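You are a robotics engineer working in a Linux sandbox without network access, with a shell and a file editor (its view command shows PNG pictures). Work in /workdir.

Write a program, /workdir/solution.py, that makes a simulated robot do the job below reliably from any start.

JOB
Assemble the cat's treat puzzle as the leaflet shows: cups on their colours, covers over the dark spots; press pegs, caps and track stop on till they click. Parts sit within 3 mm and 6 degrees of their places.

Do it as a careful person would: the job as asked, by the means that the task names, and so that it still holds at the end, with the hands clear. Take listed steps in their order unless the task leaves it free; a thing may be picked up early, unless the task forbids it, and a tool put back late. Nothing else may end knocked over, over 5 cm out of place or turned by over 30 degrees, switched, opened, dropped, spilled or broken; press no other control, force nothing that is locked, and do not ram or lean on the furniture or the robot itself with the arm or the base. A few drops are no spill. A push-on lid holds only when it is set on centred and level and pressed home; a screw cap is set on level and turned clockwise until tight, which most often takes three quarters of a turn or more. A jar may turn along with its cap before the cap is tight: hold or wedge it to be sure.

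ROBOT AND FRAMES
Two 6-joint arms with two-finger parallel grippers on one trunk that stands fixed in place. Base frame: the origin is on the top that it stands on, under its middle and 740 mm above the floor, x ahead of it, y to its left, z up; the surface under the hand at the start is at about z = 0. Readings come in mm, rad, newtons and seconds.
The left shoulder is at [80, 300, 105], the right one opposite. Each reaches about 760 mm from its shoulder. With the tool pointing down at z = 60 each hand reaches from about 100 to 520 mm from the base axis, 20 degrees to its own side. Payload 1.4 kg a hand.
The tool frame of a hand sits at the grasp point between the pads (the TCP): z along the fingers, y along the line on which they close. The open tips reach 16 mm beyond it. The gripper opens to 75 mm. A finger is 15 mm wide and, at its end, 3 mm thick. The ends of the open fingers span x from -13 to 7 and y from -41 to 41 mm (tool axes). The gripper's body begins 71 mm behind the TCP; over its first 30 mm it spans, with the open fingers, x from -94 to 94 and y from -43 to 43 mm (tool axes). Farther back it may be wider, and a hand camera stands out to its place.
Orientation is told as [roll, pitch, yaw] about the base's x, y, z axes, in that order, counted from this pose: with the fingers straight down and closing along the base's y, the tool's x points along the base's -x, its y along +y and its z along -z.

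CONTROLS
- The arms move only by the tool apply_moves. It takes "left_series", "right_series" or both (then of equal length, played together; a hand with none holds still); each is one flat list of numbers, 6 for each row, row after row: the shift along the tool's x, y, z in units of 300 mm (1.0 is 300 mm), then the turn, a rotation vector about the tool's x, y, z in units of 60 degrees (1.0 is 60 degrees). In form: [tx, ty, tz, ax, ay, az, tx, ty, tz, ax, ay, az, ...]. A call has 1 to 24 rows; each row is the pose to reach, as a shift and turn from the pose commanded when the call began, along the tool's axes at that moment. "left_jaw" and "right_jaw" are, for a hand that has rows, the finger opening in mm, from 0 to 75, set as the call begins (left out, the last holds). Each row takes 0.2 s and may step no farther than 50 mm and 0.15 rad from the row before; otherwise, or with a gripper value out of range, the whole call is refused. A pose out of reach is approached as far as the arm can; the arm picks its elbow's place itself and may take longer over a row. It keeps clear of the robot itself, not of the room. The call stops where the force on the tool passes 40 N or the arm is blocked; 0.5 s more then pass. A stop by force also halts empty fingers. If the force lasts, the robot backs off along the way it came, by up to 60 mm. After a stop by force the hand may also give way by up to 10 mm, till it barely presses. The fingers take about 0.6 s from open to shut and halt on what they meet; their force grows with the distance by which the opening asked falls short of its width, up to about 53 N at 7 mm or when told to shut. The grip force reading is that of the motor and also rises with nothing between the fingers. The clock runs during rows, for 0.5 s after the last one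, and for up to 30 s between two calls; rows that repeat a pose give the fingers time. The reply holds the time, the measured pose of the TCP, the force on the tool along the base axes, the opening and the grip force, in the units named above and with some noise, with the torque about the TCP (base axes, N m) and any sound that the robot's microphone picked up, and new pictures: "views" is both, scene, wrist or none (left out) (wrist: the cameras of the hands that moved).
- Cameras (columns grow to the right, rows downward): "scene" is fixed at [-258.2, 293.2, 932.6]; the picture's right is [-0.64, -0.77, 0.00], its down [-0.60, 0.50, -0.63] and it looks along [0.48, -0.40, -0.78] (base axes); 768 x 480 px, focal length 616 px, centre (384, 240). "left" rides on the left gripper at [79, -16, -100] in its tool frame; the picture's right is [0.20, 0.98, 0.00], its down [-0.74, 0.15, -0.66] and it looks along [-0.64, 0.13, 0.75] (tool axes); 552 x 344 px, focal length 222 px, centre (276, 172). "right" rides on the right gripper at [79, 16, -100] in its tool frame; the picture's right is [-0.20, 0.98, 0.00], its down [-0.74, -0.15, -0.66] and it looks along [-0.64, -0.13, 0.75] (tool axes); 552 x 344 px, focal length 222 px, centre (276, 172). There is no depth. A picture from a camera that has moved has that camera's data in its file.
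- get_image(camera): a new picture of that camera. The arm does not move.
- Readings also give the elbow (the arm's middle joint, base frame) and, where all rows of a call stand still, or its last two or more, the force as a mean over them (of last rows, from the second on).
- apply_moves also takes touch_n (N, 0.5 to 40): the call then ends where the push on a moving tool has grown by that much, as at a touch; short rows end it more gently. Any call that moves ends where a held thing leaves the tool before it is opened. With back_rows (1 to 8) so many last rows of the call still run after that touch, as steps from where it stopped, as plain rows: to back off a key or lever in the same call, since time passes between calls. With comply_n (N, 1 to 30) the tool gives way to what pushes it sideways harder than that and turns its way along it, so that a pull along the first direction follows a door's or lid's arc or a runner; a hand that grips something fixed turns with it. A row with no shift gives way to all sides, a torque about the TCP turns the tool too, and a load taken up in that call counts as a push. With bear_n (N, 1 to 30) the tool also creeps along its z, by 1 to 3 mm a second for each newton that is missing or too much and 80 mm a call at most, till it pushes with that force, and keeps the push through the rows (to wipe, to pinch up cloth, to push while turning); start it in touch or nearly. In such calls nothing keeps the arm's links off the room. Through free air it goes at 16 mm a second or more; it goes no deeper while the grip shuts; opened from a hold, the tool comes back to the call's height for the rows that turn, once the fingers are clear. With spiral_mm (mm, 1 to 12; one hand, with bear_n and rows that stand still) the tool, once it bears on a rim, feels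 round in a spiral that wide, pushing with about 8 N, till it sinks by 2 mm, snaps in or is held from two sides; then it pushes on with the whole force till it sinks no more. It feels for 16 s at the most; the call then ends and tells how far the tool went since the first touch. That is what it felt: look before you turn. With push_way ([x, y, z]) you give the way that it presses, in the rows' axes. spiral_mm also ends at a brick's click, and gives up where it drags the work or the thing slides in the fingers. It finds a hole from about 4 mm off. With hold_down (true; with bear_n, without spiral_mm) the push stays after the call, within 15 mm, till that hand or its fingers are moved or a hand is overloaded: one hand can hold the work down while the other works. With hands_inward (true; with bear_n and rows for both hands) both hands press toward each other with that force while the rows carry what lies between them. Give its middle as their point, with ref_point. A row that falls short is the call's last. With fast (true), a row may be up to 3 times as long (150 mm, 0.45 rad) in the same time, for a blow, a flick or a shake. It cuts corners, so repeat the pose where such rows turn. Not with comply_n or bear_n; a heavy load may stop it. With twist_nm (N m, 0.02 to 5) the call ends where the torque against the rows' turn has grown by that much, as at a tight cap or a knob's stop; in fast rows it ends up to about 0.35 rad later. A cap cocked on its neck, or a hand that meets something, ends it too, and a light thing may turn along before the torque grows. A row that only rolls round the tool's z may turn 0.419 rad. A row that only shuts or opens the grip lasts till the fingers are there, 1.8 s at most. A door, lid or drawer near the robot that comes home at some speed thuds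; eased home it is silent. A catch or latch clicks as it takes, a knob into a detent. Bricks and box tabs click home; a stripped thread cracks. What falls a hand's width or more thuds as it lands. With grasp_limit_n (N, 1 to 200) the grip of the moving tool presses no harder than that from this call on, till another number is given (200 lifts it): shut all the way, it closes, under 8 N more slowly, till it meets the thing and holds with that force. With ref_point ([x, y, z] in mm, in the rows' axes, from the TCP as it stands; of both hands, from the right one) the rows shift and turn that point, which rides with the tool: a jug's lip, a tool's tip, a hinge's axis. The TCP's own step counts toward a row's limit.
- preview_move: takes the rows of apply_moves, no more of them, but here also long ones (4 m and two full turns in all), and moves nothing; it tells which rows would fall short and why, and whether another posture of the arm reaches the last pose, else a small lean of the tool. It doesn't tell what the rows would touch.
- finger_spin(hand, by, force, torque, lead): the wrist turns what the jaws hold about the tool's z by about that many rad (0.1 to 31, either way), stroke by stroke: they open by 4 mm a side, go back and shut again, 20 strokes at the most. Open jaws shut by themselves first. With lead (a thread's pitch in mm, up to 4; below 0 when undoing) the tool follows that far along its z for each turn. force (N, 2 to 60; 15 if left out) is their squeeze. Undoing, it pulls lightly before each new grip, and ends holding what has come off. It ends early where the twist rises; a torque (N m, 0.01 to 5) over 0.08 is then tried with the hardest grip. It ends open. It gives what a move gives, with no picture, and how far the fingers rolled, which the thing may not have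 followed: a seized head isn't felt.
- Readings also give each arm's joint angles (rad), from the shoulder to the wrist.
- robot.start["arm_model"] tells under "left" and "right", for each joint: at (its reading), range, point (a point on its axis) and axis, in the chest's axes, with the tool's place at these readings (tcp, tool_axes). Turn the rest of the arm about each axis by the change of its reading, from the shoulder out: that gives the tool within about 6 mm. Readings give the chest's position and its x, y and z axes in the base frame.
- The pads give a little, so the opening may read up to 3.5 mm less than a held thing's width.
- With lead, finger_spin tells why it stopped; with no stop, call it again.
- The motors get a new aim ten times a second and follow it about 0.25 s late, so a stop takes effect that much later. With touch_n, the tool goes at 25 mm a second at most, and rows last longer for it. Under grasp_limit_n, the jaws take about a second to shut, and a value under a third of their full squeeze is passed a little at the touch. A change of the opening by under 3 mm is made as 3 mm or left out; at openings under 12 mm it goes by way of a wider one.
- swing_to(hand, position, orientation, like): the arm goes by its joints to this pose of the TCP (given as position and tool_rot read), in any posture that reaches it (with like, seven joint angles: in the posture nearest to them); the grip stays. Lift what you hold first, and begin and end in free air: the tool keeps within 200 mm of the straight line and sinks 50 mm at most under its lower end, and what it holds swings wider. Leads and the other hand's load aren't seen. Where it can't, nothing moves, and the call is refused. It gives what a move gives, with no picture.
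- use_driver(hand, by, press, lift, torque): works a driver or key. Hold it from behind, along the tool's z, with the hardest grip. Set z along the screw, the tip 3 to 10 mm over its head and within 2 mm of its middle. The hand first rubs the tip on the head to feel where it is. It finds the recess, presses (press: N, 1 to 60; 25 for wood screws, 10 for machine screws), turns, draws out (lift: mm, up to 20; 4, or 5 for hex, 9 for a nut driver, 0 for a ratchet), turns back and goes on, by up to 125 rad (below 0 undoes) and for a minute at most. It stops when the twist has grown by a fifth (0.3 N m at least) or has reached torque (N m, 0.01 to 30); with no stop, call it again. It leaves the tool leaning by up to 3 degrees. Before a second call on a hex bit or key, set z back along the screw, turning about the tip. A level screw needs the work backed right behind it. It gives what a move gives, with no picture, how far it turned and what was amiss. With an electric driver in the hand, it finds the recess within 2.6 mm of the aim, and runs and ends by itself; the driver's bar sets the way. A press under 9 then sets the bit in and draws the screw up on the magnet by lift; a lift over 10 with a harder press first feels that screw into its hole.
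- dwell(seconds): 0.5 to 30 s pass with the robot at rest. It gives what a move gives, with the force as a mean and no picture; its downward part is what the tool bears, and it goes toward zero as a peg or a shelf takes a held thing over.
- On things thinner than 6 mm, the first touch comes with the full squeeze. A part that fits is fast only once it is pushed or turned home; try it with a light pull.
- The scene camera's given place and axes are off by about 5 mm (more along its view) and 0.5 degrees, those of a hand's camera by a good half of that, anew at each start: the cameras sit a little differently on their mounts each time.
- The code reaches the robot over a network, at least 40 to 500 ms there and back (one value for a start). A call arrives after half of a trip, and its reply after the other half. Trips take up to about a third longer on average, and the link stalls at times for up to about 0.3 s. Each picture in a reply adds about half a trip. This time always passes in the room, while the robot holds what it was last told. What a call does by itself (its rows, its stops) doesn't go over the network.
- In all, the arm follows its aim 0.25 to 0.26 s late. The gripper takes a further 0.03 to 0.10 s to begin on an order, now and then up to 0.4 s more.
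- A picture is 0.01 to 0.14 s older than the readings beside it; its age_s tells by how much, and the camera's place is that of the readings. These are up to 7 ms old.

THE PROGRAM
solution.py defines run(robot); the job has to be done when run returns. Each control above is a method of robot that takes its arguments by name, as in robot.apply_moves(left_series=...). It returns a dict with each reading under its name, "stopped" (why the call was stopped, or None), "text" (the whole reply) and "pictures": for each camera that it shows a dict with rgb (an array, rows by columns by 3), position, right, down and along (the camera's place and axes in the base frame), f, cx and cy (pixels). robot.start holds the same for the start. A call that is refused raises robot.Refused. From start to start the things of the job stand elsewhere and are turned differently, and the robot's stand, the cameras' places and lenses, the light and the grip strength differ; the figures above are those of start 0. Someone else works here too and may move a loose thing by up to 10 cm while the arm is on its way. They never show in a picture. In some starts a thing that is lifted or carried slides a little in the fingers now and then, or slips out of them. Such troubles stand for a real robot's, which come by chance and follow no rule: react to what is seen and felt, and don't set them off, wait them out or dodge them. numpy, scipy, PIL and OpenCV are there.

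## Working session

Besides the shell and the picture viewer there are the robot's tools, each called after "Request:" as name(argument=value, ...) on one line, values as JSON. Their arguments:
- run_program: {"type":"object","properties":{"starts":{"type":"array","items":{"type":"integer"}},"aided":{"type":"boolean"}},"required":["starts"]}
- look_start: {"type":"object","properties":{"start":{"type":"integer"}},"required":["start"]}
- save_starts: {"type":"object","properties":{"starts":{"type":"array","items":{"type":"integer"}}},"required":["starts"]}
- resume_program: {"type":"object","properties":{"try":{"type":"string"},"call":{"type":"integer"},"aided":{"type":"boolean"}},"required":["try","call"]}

Start 0 reads:
clock: 0.0
left_position: [398.8, 294.9, 112.9]
left_tool_rot: [-0.009, 0.01, 0.002]
left_ft_force: [-0.3, 0.2, 0.1]
left_torque: [-0.01, -0.03, 0.01]
left_opening: 75.2
left_grip_force: 0.1
left_joint angles: [0.009, 0.443, 0.0, 1.332, 1.377, 1.562, 0.01]
left_elbow: [193.0, 299.1, 344.1]
right_position: [202.7, -520.6, 118.5]
right_tool_rot: [-0.004, 0.011, -0.002]
right_ft_force: [0.4, 0.8, 0.9]
right_torque: [-0.01, 0.01, 0.03]
right_opening: 75.2
right_grip_force: 0.1
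right_joint angles: [-0.864, 0.068, 0.0, 1.784, 1.295, 1.581, -0.862]
right_elbow: [84.8, -329.0, 367.9]
chest position: [-0.0, -0.1, 105.1]
chest axes: [[1.0, 0.0, 0.0], [0.0, 1.0, 0.0], [0.0, 0.0, 1.0]]
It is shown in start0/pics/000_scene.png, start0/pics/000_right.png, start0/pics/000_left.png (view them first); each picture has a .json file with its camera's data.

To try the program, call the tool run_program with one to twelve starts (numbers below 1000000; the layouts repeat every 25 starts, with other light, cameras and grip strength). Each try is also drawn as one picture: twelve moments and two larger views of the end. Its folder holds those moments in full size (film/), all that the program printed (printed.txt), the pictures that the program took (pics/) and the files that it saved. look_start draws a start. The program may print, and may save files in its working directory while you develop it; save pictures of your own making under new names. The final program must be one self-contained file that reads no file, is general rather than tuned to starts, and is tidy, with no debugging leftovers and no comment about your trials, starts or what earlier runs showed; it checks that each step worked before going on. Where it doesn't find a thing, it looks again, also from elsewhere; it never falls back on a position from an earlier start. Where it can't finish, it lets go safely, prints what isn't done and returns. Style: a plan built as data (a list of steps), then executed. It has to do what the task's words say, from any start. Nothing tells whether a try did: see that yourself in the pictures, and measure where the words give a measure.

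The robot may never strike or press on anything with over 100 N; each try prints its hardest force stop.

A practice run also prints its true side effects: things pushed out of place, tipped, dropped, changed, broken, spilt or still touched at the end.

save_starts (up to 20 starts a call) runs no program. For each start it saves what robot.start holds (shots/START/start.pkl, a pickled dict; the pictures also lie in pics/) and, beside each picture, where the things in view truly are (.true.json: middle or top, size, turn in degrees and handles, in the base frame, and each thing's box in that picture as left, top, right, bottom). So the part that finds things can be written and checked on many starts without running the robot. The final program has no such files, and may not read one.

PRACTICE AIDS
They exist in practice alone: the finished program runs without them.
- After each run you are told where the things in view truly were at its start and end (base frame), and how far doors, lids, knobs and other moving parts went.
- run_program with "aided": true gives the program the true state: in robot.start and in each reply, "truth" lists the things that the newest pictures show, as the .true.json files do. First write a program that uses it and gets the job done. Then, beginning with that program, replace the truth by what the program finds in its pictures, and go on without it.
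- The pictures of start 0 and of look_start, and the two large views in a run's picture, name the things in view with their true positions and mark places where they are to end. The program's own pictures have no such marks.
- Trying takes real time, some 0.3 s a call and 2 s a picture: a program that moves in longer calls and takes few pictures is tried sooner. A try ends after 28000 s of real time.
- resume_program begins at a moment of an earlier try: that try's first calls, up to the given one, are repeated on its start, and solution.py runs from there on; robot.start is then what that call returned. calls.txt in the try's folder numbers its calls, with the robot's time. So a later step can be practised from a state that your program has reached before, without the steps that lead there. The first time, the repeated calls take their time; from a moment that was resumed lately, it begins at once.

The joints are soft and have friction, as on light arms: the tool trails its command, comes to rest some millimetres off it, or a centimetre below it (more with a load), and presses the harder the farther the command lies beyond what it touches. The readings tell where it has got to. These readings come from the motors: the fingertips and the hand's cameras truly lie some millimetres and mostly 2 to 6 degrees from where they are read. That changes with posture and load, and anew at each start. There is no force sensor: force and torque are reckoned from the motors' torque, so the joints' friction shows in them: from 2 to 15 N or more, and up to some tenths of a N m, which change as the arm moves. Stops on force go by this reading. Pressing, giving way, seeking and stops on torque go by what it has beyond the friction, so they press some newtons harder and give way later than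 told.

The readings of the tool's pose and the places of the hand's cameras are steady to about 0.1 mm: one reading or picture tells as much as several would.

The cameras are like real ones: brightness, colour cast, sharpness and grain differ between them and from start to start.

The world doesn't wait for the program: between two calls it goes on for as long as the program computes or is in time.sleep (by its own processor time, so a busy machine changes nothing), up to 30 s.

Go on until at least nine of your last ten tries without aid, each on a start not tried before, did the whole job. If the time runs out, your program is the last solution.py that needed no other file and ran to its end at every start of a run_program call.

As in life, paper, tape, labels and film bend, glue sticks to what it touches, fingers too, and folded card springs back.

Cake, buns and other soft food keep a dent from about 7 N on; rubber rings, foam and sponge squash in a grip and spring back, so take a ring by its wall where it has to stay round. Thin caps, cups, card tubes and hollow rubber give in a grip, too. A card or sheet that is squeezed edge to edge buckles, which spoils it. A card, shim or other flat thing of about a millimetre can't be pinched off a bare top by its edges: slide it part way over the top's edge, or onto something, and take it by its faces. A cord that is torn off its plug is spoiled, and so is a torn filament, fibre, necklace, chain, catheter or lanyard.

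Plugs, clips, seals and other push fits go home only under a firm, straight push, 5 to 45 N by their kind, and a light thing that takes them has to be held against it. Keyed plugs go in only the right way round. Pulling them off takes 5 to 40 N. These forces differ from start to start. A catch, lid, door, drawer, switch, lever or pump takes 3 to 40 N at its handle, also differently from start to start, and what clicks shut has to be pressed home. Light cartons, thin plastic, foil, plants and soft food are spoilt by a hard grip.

```bash
cd /workdir && ls -laR . | head -50 && cat start0/pics/*.json && nproc && free -g && python3 -c "import cv2, scipy, numpy; print(cv2.__version__, scipy.__version__, numpy.__version__)"
```

```text
.:
total 16
drwxr-xr-x  4 agent agent 4096 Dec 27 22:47 .
drwxr-xr-x 22 root  root  4096 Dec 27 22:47 ..
drwxr-xr-x  2 agent agent 4096 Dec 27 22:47 pics
drwxr-xr-x  3 agent agent 4096 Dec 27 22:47 start0

./pics:
total 8
drwxr-xr-x 2 agent agent 4096 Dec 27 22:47 .
drwxr-xr-x 4 agent agent 4096 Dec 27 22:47 ..

./start0:
total 12
drwxr-xr-x 3 agent agent 4096 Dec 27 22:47 .
drwxr-xr-x 4 agent agent 4096 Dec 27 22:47 ..
drwxr-xr-x 2 agent agent 4096 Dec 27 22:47 pics

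./start0/pics:
total 1100
drwxr-xr-x 2 agent agent   4096 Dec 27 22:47 .
drwxr-xr-x 3 agent agent   4096 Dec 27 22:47 ..
-rw-r--r-- 1 agent agent    195 Jan  1  1970 000_left.json
-rw-r--r-- 1 agent agent 248013 Jan  1  1970 000_left.png
-rw-r--r-- 1 agent agent    195 Jan  1  1970 000_right.json
-rw-r--r-- 1 agent agent 237989 Jan  1  1970 000_right.png
-rw-r--r-- 1 agent agent    197 Jan  1  1970 000_scene.json
-rw-r--r-- 1 agent agent 612469 Jan  1  1970 000_scene.png
{"position": [321.2, 279.4, 214.0], "right": [-0.2053, 0.9787, -0.0074], "down": [0.7457, 0.1613, 0.6465], "along": [0.634, 0.1273, -0.7628], "f": 221.6, "cx": 276.0, "cy": 172.0, "age_s": 0.107}{"position": [124.7, -503.8, 219.4], "right": [0.204, 0.979, -0.0067], "down": [0.7456, -0.151, 0.6491], "along": [0.6344, -0.1375, -0.7607], "f": 221.6, "cx": 276.0, "cy": 172.0, "age_s": 0.117}{"position": [-258.2, 293.2, 932.6], "right": [-0.6376, -0.7704, 0.0], "down": [-0.5996, 0.4962, -0.6279], "along": [0.4838, -0.4004, -0.7783], "f": 616.2, "cx": 384.0, "cy": 240.0, "age_s": 0.122}2
               total        used        free      shared  buff/cache   available
Mem:               3           0           3           0           0           3
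Swap:              0           0           0
4.12.0 1.16.1 2.3.5
```

View /workdir/start0/pics/000_scene.png

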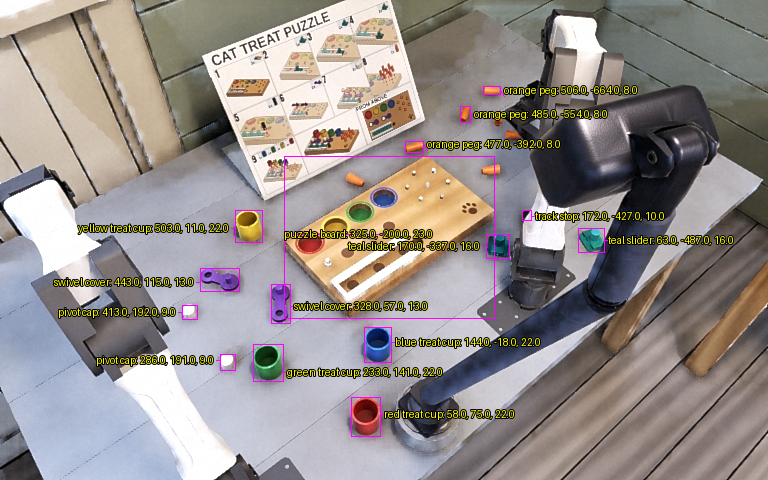

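View /workdir/start0/pics/000_right.png

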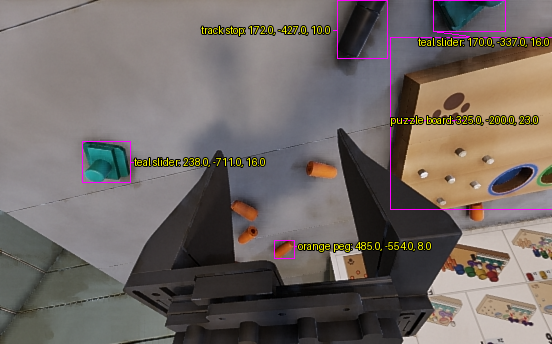

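View /workdir/start0/pics/000_left.png

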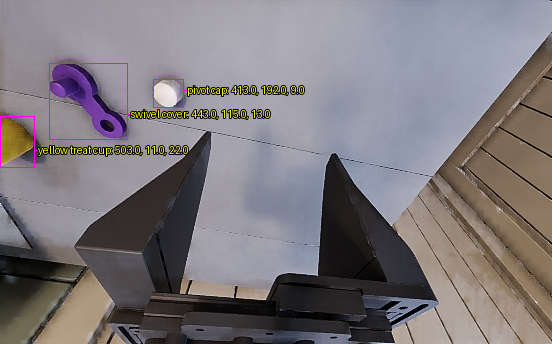

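Request:
save_starts(starts=[0,1,2,3,4,5,6,7,8,9,10,11,12,13,14,15,16,17,18,19])

```text
shots/0: start.pkl, pics/000_scene.true.json, pics/000_right.true.json, pics/000_left.true.json
shots/1: start.pkl, pics/000_scene.true.json, pics/000_right.true.json, pics/000_left.true.json
shots/2: start.pkl, pics/000_scene.true.json, pics/000_right.true.json, pics/000_left.true.json
shots/3: start.pkl, pics/000_scene.true.json, pics/000_right.true.json, pics/000_left.true.json
shots/4: start.pkl, pics/000_scene.true.json, pics/000_right.true.json, pics/000_left.true.json
shots/5: start.pkl, pics/000_scene.true.json, pics/000_right.true.json, pics/000_left.true.json
shots/6: start.pkl, pics/000_scene.true.json, pics/000_right.true.json, pics/000_left.true.json
shots/7: start.pkl, pics/000_scene.true.json, pics/000_right.true.json, pics/000_left.true.json
shots/8: start.pkl, pics/000_scene.true.json, pics/000_right.true.json, pics/000_left.true.json
shots/9: start.pkl, pics/000_scene.true.json, pics/000_right.true.json, pics/000_left.true.json
shots/10: start.pkl, pics/000_scene.true.json, pics/000_right.true.json, pics/000_left.true.json
shots/11: start.pkl, pics/000_scene.true.json, pics/000_right.true.json, pics/000_left.true.json
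shots/12: start.pkl, pics/000_scene.true.json, pics/000_right.true.json, pics/000_left.true.json
shots/13: start.pkl, pics/000_scene.true.json, pics/000_right.true.json, pics/000_left.true.json
shots/14: start.pkl, pics/000_scene.true.json, pics/000_right.true.json, pics/000_left.true.json
shots/15: start.pkl, pics/000_scene.true.json, pics/000_right.true.json, pics/000_left.true.json
shots/16: start.pkl, pics/000_scene.true.json, pics/000_right.true.json, pics/000_left.true.json
shots/17: start.pkl, pics/000_scene.true.json, pics/000_right.true.json, pics/000_left.true.json
shots/18: start.pkl, pics/000_scene.true.json, pics/000_right.true.json, pics/000_left.true.json
shots/19: start.pkl, pics/000_scene.true.json, pics/000_right.true.json, pics/000_left.true.json
```

Request:
look_start(start=1)

```text
clock: 0.0
left_position: [397.5, 295.5, 103.5]
left_tool_rot: [-0.007, 0.014, 0.003]
left_ft_force: [0.0, -0.4, -0.8]
left_torque: [-0.02, -0.02, 0.02]
left_opening: 75.0
left_grip_force: 0.0
left_joint angles: [0.009, 0.442, 0.0, 1.374, 1.34, 1.564, 0.012]
left_elbow: [192.9, 299.0, 344.0]
right_position: [394.0, -295.4, 122.9]
right_tool_rot: [0.007, 0.042, -0.004]
right_ft_force: [-1.2, -0.7, -0.4]
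right_torque: [0.03, 0.02, -0.03]
right_opening: 75.0
right_grip_force: 0.1
right_joint angles: [0.009, 0.456, 0.0, 1.279, 1.447, 1.564, 0.012]
right_elbow: [196.1, -299.1, 342.0]
chest position: [0.1, -0.0, 105.0]
chest axes: [[1.0, 0.0, 0.0], [0.0, 1.0, 0.0], [0.0, 0.0, 1.0]]
pictures: runs/002_start1/pics/000_scene.png, runs/002_start1/pics/000_right.png, runs/002_start1/pics/000_left.png
```

```bash
cd /workdir && cat shots/0/pics/000_scene.true.json; echo; ls shots/0/pics; python3 -c "
import pickle
d=pickle.load(open('shots/0/start.pkl','rb'))
for k,v in d.items():
    if k=='pictures':
        for c,p in v.items(): print(c,{a:(b if a!='rgb' else b.shape) for a,b in p.items()})
    else: print(k, repr(v))
"
```

```text
{"time_s": 0.0, "things": [{"name": "puzzle board", "centre": [325.0, -200.0, 23.0], "size": [360.0, 200.0, 47.0], "yaw": -90.0, "tilt": 0, "foot_top_z": [0.0, 47.0], "box": [284, 156, 494, 318]}, {"name": "red treat cup", "centre": [58.0, 75.0, 22.0], "size": [44.0, 44.0, 44.0], "yaw": 88.0, "tilt": 0, "foot_top_z": [0.0, 44.0], "box": [351, 397, 380, 436]}, {"name": "yellow treat cup", "centre": [503.0, 11.0, 22.0], "size": [44.0, 44.0, 44.0], "yaw": -72.0, "tilt": 0, "foot_top_z": [0.0, 44.0], "box": [235, 210, 262, 242]}, {"name": "green treat cup", "centre": [233.0, 141.0, 22.0], "size": [44.0, 44.0, 44.0], "yaw": 90.0, "tilt": 0, "foot_top_z": [0.0, 44.0], "box": [253, 344, 283, 381]}, {"name": "blue treat cup", "centre": [144.0, -18.0, 22.0], "size": [44.0, 44.0, 44.0], "yaw": 26.0, "tilt": 0, "foot_top_z": [0.0, 44.0], "box": [364, 327, 391, 362]}, {"name": "teal slider", "centre": [238.0, -711.0, 16.0], "size": [44.0, 40.0, 32.0], "yaw": 152.0, "tilt": 0, "foot_top_z": [0.0, 32.0]}, {"name": "teal slider", "centre": [170.0, -337.0, 16.0],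 "size": [44.0, 40.0, 32.0], "yaw": 128.0, "tilt": 0, "foot_top_z": [0.0, 32.0], "box": [486, 234, 509, 258]}, {"name": "teal slider", "centre": [63.0, -487.0, 16.0], "size": [44.0, 40.0, 32.0], "yaw": 159.0, "tilt": 0, "foot_top_z": [0.0, 32.0], "box": [578, 228, 604, 252]}, {"name": "swivel cover", "centre": [443.0, 115.0, 13.0], "size": [76.0, 34.0, 26.0], "yaw": -150.0, "tilt": 0, "foot_top_z": [0.0, 26.0], "box": [200, 268, 239, 291]}, {"name": "swivel cover", "centre": [328.0, 57.0, 13.0], "size": [76.0, 34.0, 26.0], "yaw": -36.0, "tilt": 0, "foot_top_z": [0.0, 26.0], "box": [271, 284, 290, 323]}, {"name": "track stop", "centre": [172.0, -427.0, 10.0], "size": [20.0, 20.0, 42.0], "yaw": -31.0, "tilt": 90, "foot_top_z": [0.0, 20.0], "box": [522, 210, 531, 220]}, {"name": "pivot cap", "centre": [413.0, 192.0, 9.0], "size": [22.0, 22.0, 18.0], "yaw": -30.0, "tilt": 0, "foot_top_z": [0.0, 18.0], "box": [182, 305, 197, 319]}, {"name": "pivot cap", "centre": [286.0, 191.0, 9.0], "size": [22.0, 22.0, 18.0], "yaw": -172.0, "tilt": 0, "foot_top_z": [0.0, 18.0], "box": [220, 354, 235, 370]}, {"name": "orange peg", "centre": [485.0, -554.0, 8.0], "size": [18.0, 18.0, 37.0], "yaw": 124.0, "tilt": 94, "foot_top_z": [-2.0, 19.0], "box": [460, 106, 470, 122]}, {"name": "orange peg", "centre": [506.0, -664.0, 8.0], "size": [18.0, 18.0, 37.0], "yaw": -130.0, "tilt": 94, "foot_top_z": [-2.0, 19.0], "box": [483, 86, 500, 94]}, {"name": "orange peg", "centre": [477.0, -392.0, 8.0], "size": [18.0, 18.0, 37.0], "yaw": 68.0, "tilt": 94, "foot_top_z": [-2.0, 19.0], "box": [405, 141, 423, 152]}]}
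000_left.json
000_left.png
000_left.true.json
000_right.json
000_right.png
000_right.true.json
000_scene.json
000_scene.png
000_scene.true.json
stopped None
text 'clock: 0.0\nleft_position: [398.8, 294.9, 112.9]\nleft_tool_rot: [-0.009, 0.01, 0.002]\nleft_ft_force: [-0.3, 0.2, 0.1]\nleft_torque: [-0.01, -0.03, 0.01]\nleft_opening: 75.2\nleft_grip_force: 0.1\nleft_joint angles: [0.009, 0.443, 0.0, 1.332, 1.377, 1.562, 0.01]\nleft_elbow: [193.0, 299.1, 344.1]\nright_position: [202.7, -520.6, 118.5]\nright_tool_rot: [-0.004, 0.011, -0.002]\nright_ft_force: [0.4, 0.8, 0.9]\nright_torque: [-0.01, 0.01, 0.03]\nright_opening: 75.2\nright_grip_force: 0.1\nright_joint angles: [-0.864, 0.068, 0.0, 1.784, 1.295, 1.581, -0.862]\nright_elbow: [84.8, -329.0, 367.9]\nchest position: [-0.0, -0.1, 105.1]\nchest axes: [[1.0, 0.0, 0.0], [0.0, 1.0, 0.0], [0.0, 0.0, 1.0]]'
clock 0.0
left_position [398.8, 294.9, 112.9]
left_tool_rot [-0.009, 0.01, 0.002]
left_ft_force [-0.3, 0.2, 0.1]
left_torque [-0.01, -0.03, 0.01]
left_opening 75.2
left_grip_force 0.1
left_joint angles [0.009, 0.443, 0.0, 1.332, 1.377, 1.562, 0.01]
left_elbow [193.0, 299.1, 344.1]
right_position [202.7, -520.6, 118.5]
right_tool_rot [-0.004, 0.011, -0.002]
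right_ft_force [0.4, 0.8, 0.9]
right_torque [-0.01, 0.01, 0.03]
right_opening 75.2
right_grip_force 0.1
right_joint angles [-0.864, 0.068, 0.0, 1.784, 1.295, 1.581, -0.862]
right_elbow [84.8, -329.0, 367.9]
chest position [-0.0, -0.1, 105.1]
chest axes [[1.0, 0.0, 0.0], [0.0, 1.0, 0.0], [0.0, 0.0, 1.0]]
scene {'position': array([-258.2,  293.2,  932.6]), 'right': array([-0.6376, -0.7704,  0.    ]), 'down': array([-0.5996,  0.4962, -0.6279]), 'along': array([ 0.4838, -0.4004, -0.7783]), 'f': 616.2, 'cx': 384.0, 'cy': 240.0, 'age_s': 0.122, 'rgb': (480, 768, 3)}
right {'position': array([ 124.7, -503.8,  219.4]), 'right': array([ 0.204 ,  0.979 , -0.0067]), 'down': array([ 0.7456, -0.151 ,  0.6491]), 'along': array([ 0.6344, -0.1375, -0.7607]), 'f': 221.6, 'cx': 276.0, 'cy': 172.0, 'age_s': 0.117, 'rgb': (344, 552, 3)}
left {'position': array([321.2, 279.4, 214. ]), 'right': array([-0.2053,  0.9787, -0.0074]), 'down': array([0.7457, 0.1613, 0.6465]), 'along': array([ 0.634 ,  0.1273, -0.7628]), 'f': 221.6, 'cx': 276.0, 'cy': 172.0, 'age_s': 0.107, 'rgb': (344, 552, 3)}
arm_model {'left': {'at': [0.00873, 0.44314, 0.0, 1.33134, 1.37741, 1.5612, 0.011], 'range': [[-2.58309, 3.01942], [-1.53589, 2.05949], [0.0, 0.0], [0.03491, 3.05433], [-1.53589, 1.53589], [0.03491, 3.10669], [-2.05949, 2.05949]], 'point': [[60.0, 300.0, -40.9], [80.0, 299.8, 0.0], [80.0, 299.8, 0.0], [193.2, 298.8, 238.5], [445.3, 296.6, 247.7], [484.0, 296.3, 173.3], [444.1, 296.3, 138.5]], 'axis': [[0.0, 0.0, -1.0], [0.0088, 1.0, 0.0], [0.0, 0.0, 0.0], [0.0088, 1.0, 0.0], [0.0088, 1.0, 0.0], [0.9999, -0.0088, -0.0103], [0.0104, 0.0094, 0.9999]], 'slides': [False, False, False, False, False, False, False], 'tcp': [398.8, 295.0, 7.9], 'tool_axes': [[-0.9999, -0.0023, 0.0104], [-0.0024, 1.0, -0.0094], [-0.0104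, -0.0094, -0.9999]]}, 'right': {'at': [-0.86324, 0.06754, 0.0, 1.78303, 1.29451, 1.58092, -0.86167], 'range': [[-2.58309, 3.01942], [-1.53589, 2.05949], [0.0, 0.0], [0.03491, 3.05433], [-1.53589, 1.53589], [0.03491, 3.10669], [-2.05949, 2.05949]], 'point': [[60.0, -300.0, -40.9], [73.0, -315.2, 0.0], [73.0, -315.2, 0.0], [84.6, -328.7, 263.4], [248.4, -520.3, 253.5], [273.9, -550.1, 179.3], [247.9, -520.2, 144.2]], 'axis': [[0.0, 0.0, 1.0], [0.76, 0.65, 0.0], [0.0, 0.0, 0.0], [0.76, 0.65, 0.0], [0.76, 0.65, 0.0], [-0.6499, 0.76, 0.0035], [-0.01, -0.0039, -0.9999]], 'slides': [False, False, False, False, False, False, False], 'tcp': [202.6, -520.7, 13.6], 'tool_axes': [[-1.0, 0.0017, 0.01], [0.0016, 1.0, -0.0039], [-0.01, -0.0039, -0.9999]]}}
```

View /workdir/runs/002_start1/pics/000_scene.png

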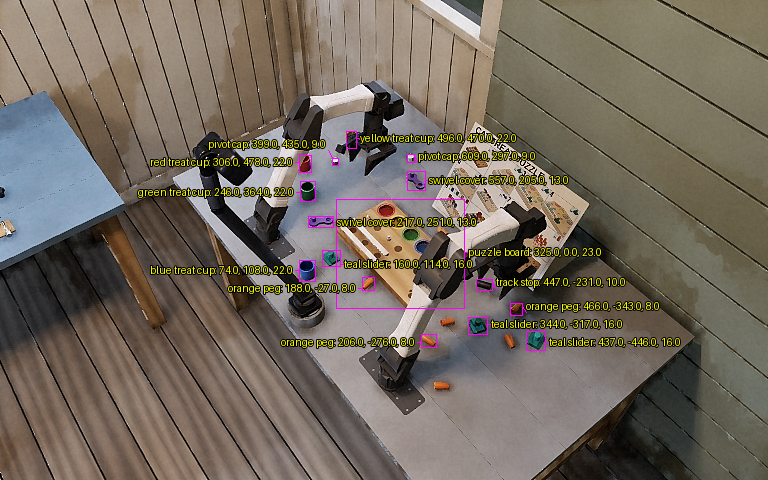

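Request:
save_starts(starts=[20,21,22,23,24,25,26,27,28,29,30,31,32,33,34,35,36,37,38,39])

```text
shots/20: start.pkl, pics/000_scene.true.json, pics/000_right.true.json, pics/000_left.true.json
shots/21: start.pkl, pics/000_scene.true.json, pics/000_right.true.json, pics/000_left.true.json
shots/22: start.pkl, pics/000_scene.true.json, pics/000_right.true.json, pics/000_left.true.json
shots/23: start.pkl, pics/000_scene.true.json, pics/000_right.true.json, pics/000_left.true.json
shots/24: start.pkl, pics/000_scene.true.json, pics/000_right.true.json, pics/000_left.true.json
shots/25: start.pkl, pics/000_scene.true.json, pics/000_right.true.json, pics/000_left.true.json
shots/26: start.pkl, pics/000_scene.true.json, pics/000_right.true.json, pics/000_left.true.json
shots/27: start.pkl, pics/000_scene.true.json, pics/000_right.true.json, pics/000_left.true.json
shots/28: start.pkl, pics/000_scene.true.json, pics/000_right.true.json, pics/000_left.true.json
shots/29: start.pkl, pics/000_scene.true.json, pics/000_right.true.json, pics/000_left.true.json
shots/30: start.pkl, pics/000_scene.true.json, pics/000_right.true.json, pics/000_left.true.json
shots/31: start.pkl, pics/000_scene.true.json, pics/000_right.true.json, pics/000_left.true.json
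shots/32: start.pkl, pics/000_scene.true.json, pics/000_right.true.json, pics/000_left.true.json
shots/33: start.pkl, pics/000_scene.true.json, pics/000_right.true.json, pics/000_left.true.json
shots/34: start.pkl, pics/000_scene.true.json, pics/000_right.true.json, pics/000_left.true.json
shots/35: start.pkl, pics/000_scene.true.json, pics/000_right.true.json, pics/000_left.true.json
shots/36: start.pkl, pics/000_scene.true.json, pics/000_right.true.json, pics/000_left.true.json
shots/37: start.pkl, pics/000_scene.true.json, pics/000_right.true.json, pics/000_left.true.json
shots/38: start.pkl, pics/000_scene.true.json, pics/000_right.true.json, pics/000_left.true.json
shots/39: start.pkl, pics/000_scene.true.json, pics/000_right.true.json, pics/000_left.true.json
```

```bash
cd /workdir && python3 -c "
import pickle,json
for s in range(26):
    try: d=pickle.load(open(f'shots/{s}/start.pkl','rb'))
    except: continue
    p=d['pictures']['scene']
    th={}
    for c in ['scene','left','right']:
        for t in json.load(open(f'shots/{s}/pics/000_{c}.true.json'))['things']:
            th[(t['name'],tuple(t['centre']))]=t
    b=[t for t in th.values() if t['name']=='puzzle board'][0]
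    print(s,p['position'],p['f'],p['rgb'].shape,d['pictures']['left']['f'],d['pictures']['left']['rgb'].shape,b['centre'],b['yaw'],b['size'],d['left_position'],d['right_position'], len(th))
"
```

```text
0 [-258.2  293.2  932.6] 616.2 (480, 768, 3) 221.6 (344, 552, 3) [325.0, -200.0, 23.0] -90.0 [360.0, 200.0, 47.0] [398.8, 294.9, 112.9] [202.7, -520.6, 118.5] 16
1 [-437.8 -903.7 1538.2] 659.4 (480, 768, 3) 221.6 (344, 552, 3) [325.0, 0.0, 23.0] -90.0 [360.0, 200.0, 47.0] [397.5, 295.5, 103.5] [394.0, -295.4, 122.9] 16
2 [-250.1 -770.2 1568.1] 659.4 (480, 768, 3) 221.6 (344, 552, 3) [229.0, 298.0, 23.0] -91.0 [360.0, 200.0, 47.0] [396.9, 295.1, 112.7] [396.6, -295.7, 119.1] 16
3 [ -43.2  -15.8 1462.9] 659.4 (480, 768, 3) 221.6 (344, 552, 3) [311.0, 198.0, 23.0] -91.0 [360.0, 200.0, 47.0] [397.0, 294.9, 113.0] [397.4, -295.4, 119.3] 16
4 [-254.2 1111.5 1239.1] 659.4 (480, 768, 3) 221.6 (344, 552, 3) [325.0, -150.0, 23.0] -90.0 [360.0, 200.0, 47.0] [396.4, 295.7, 113.3] [397.9, -295.2, 119.0] 16
5 [  -68.6 -1174.6   833. ] 659.4 (480, 768, 3) 221.6 (344, 552, 3) [349.0, -5.0, 23.0] -89.0 [360.0, 200.0, 47.0] [397.7, 295.0, 115.8] [395.8, -296.1, 125.5] 16
6 [-361.1  481.6  740.2] 659.4 (480, 768, 3) 221.6 (344, 552, 3) [332.0, -198.0, 23.0] -90.0 [360.0, 200.0, 47.0] [396.7, 294.9, 112.2] [397.0, -295.3, 119.0] 16
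7 [-142.8  592.4  923.8] 527.5 (480, 768, 3) 221.6 (344, 552, 3) [237.0, -55.0, 23.0] 93.0 [360.0, 200.0, 47.0] [394.6, 295.5, 113.3] [397.2, -295.4, 119.9] 16
8 [-305.   930.8 1276.5] 647.8 (480, 768, 3) 221.6 (344, 552, 3) [304.0, 277.0, 23.0] -91.0 [360.0, 200.0, 47.0] [395.8, 295.5, 112.7] [397.3, -295.5, 119.4] 16
9 [ -26.3  793.  1133.2] 659.4 (480, 768, 3) 221.6 (344, 552, 3) [285.0, -73.0, 23.0] -90.0 [360.0, 200.0, 47.0] [397.5, 295.2, 112.6] [396.0, -295.7, 119.2] 16
10 [-166.  -913.1 1194.9] 552.2 (480, 768, 3) 221.6 (344, 552, 3) [325.0, -200.0, 23.0] -90.0 [360.0, 200.0, 47.0] [390.9, 295.1, 114.1] [397.1, -295.1, 119.4] 16
11 [-350.6 -327.8  820.7] 610.9 (480, 768, 3) 221.6 (344, 552, 3) [325.0, 200.0, 23.0] -90.0 [360.0, 200.0, 47.0] [397.9, 294.9, 112.4] [398.6, -296.1, 119.1] 16
12 [ -192.2 -1047.    407.4] 602.1 (480, 768, 3) 221.6 (344, 552, 3) [337.0, -207.0, 23.0] 88.0 [360.0, 200.0, 47.0] [397.4, 295.6, 112.6] [398.3, -295.7, 119.1] 16
13 [-310.8 -715.7 1303.4] 603.6 (480, 768, 3) 221.6 (344, 552, 3) [286.0, -167.0, 23.0] -89.0 [360.0, 200.0, 47.0] [398.1, 295.1, 108.5] [398.5, -295.4, 119.0] 16
14 [  65.8  706.9 1021.6] 427.1 (480, 768, 3) 221.6 (344, 552, 3) [325.0, 100.0, 23.0] -90.0 [360.0, 200.0, 47.0] [392.0, 295.6, 118.9] [394.4, -295.1, 124.2] 16
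15 [  17.6  107.1 1187. ] 517.1 (480, 768, 3) 221.6 (344, 552, 3) [324.0, 195.0, 23.0] -84.0 [360.0, 200.0, 47.0] [396.2, 295.6, 112.7] [396.8, -295.6, 119.1] 16
16 [-96.2 571.2 758.7] 552.6 (480, 768, 3) 221.6 (344, 552, 3) [326.0, -149.0, 23.0] -88.0 [360.0, 200.0, 47.0] [396.5, 295.1, 112.2] [192.2, -528.1, 118.1] 16
17 [ -542.6 -1252.8  1346.4] 659.4 (480, 768, 3) 221.6 (344, 552, 3) [325.0, -200.0, 23.0] -90.0 [360.0, 200.0, 47.0] [396.7, 295.4, 113.1] [397.7, -295.3, 119.6] 16
18 [  15.8 -124.1 1166.5] 557.3 (480, 768, 3) 221.6 (344, 552, 3) [325.0, -299.0, 23.0] -88.0 [360.0, 200.0, 47.0] [397.6, 295.2, 112.4] [397.4, -295.4, 119.4] 16
19 [  20.1 -222.4 1138.5] 552.1 (480, 768, 3) 221.6 (344, 552, 3) [190.0, -14.0, 23.0] 100.0 [360.0, 200.0, 47.0] [392.9, 294.7, 113.2] [396.5, -295.0, 119.3] 16
20 [-97.6 -29.1 625.8] 389.3 (480, 768, 3) 221.6 (344, 552, 3) [322.0, -295.0, 23.0] -93.0 [360.0, 200.0, 47.0] [398.1, 295.9, 119.8] [397.3, -295.0, 119.1] 16
21 [-249.4 1450.5  524.8] 659.4 (480, 768, 3) 221.6 (344, 552, 3) [322.0, 307.0, 23.0] -90.0 [360.0, 200.0, 47.0] [394.7, 295.4, 113.0] [396.8, -295.9, 119.6] 16
22 [ -98.6 -587.3  848.1] 481.6 (480, 768, 3) 221.6 (344, 552, 3) [350.0, 44.0, 23.0] 103.0 [360.0, 200.0, 47.0] [396.3, 295.7, 112.3] [396.1, -294.9, 119.1] 16
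23 [  22.7 -196.9 1232.2] 659.4 (480, 768, 3) 221.6 (344, 552, 3) [385.0, -286.0, 23.0] -90.0 [360.0, 200.0, 47.0] [398.3, 295.0, 111.8] [396.3, -295.1, 119.0] 16
24 [ -625.8 -1017.5  1332.4] 659.4 (480, 768, 3) 221.6 (344, 552, 3) [325.0, 0.0, 23.0] -90.0 [360.0, 200.0, 47.0] [396.2, 295.0, 113.2] [396.6, -295.1, 120.1] 16
25 [-468.8 -944.5 1132.3] 659.4 (480, 768, 3) 221.6 (344, 552, 3) [325.0, -200.0, 23.0] -90.0 [360.0, 200.0, 47.0] [398.1, 294.8, 112.7] [202.9, -520.5, 119.0] 16
```

```bash
cd /workdir && mkdir -p tmp && python3 -c "
from PIL import Image
import pickle
for k in range(0,25,4):
    W=Image.new('RGB',(768*2,480*2))
    for i in range(4):
        s=k+i
        d=pickle.load(open(f'shots/{s}/start.pkl','rb'))
        W.paste(Image.fromarray(d['pictures']['scene']['rgb']),((i%2)*768,(i//2)*480))
    W.save(f'tmp/m{k}.png')
d=pickle.load(open('shots/0/start.pkl','rb'))
im=Image.fromarray(d['pictures']['scene']['rgb'])
im.crop((190,0,520,330)).resize((1320,1320),Image.LANCZOS).save('tmp/c0.png')
"
```

```text
(no output)
```

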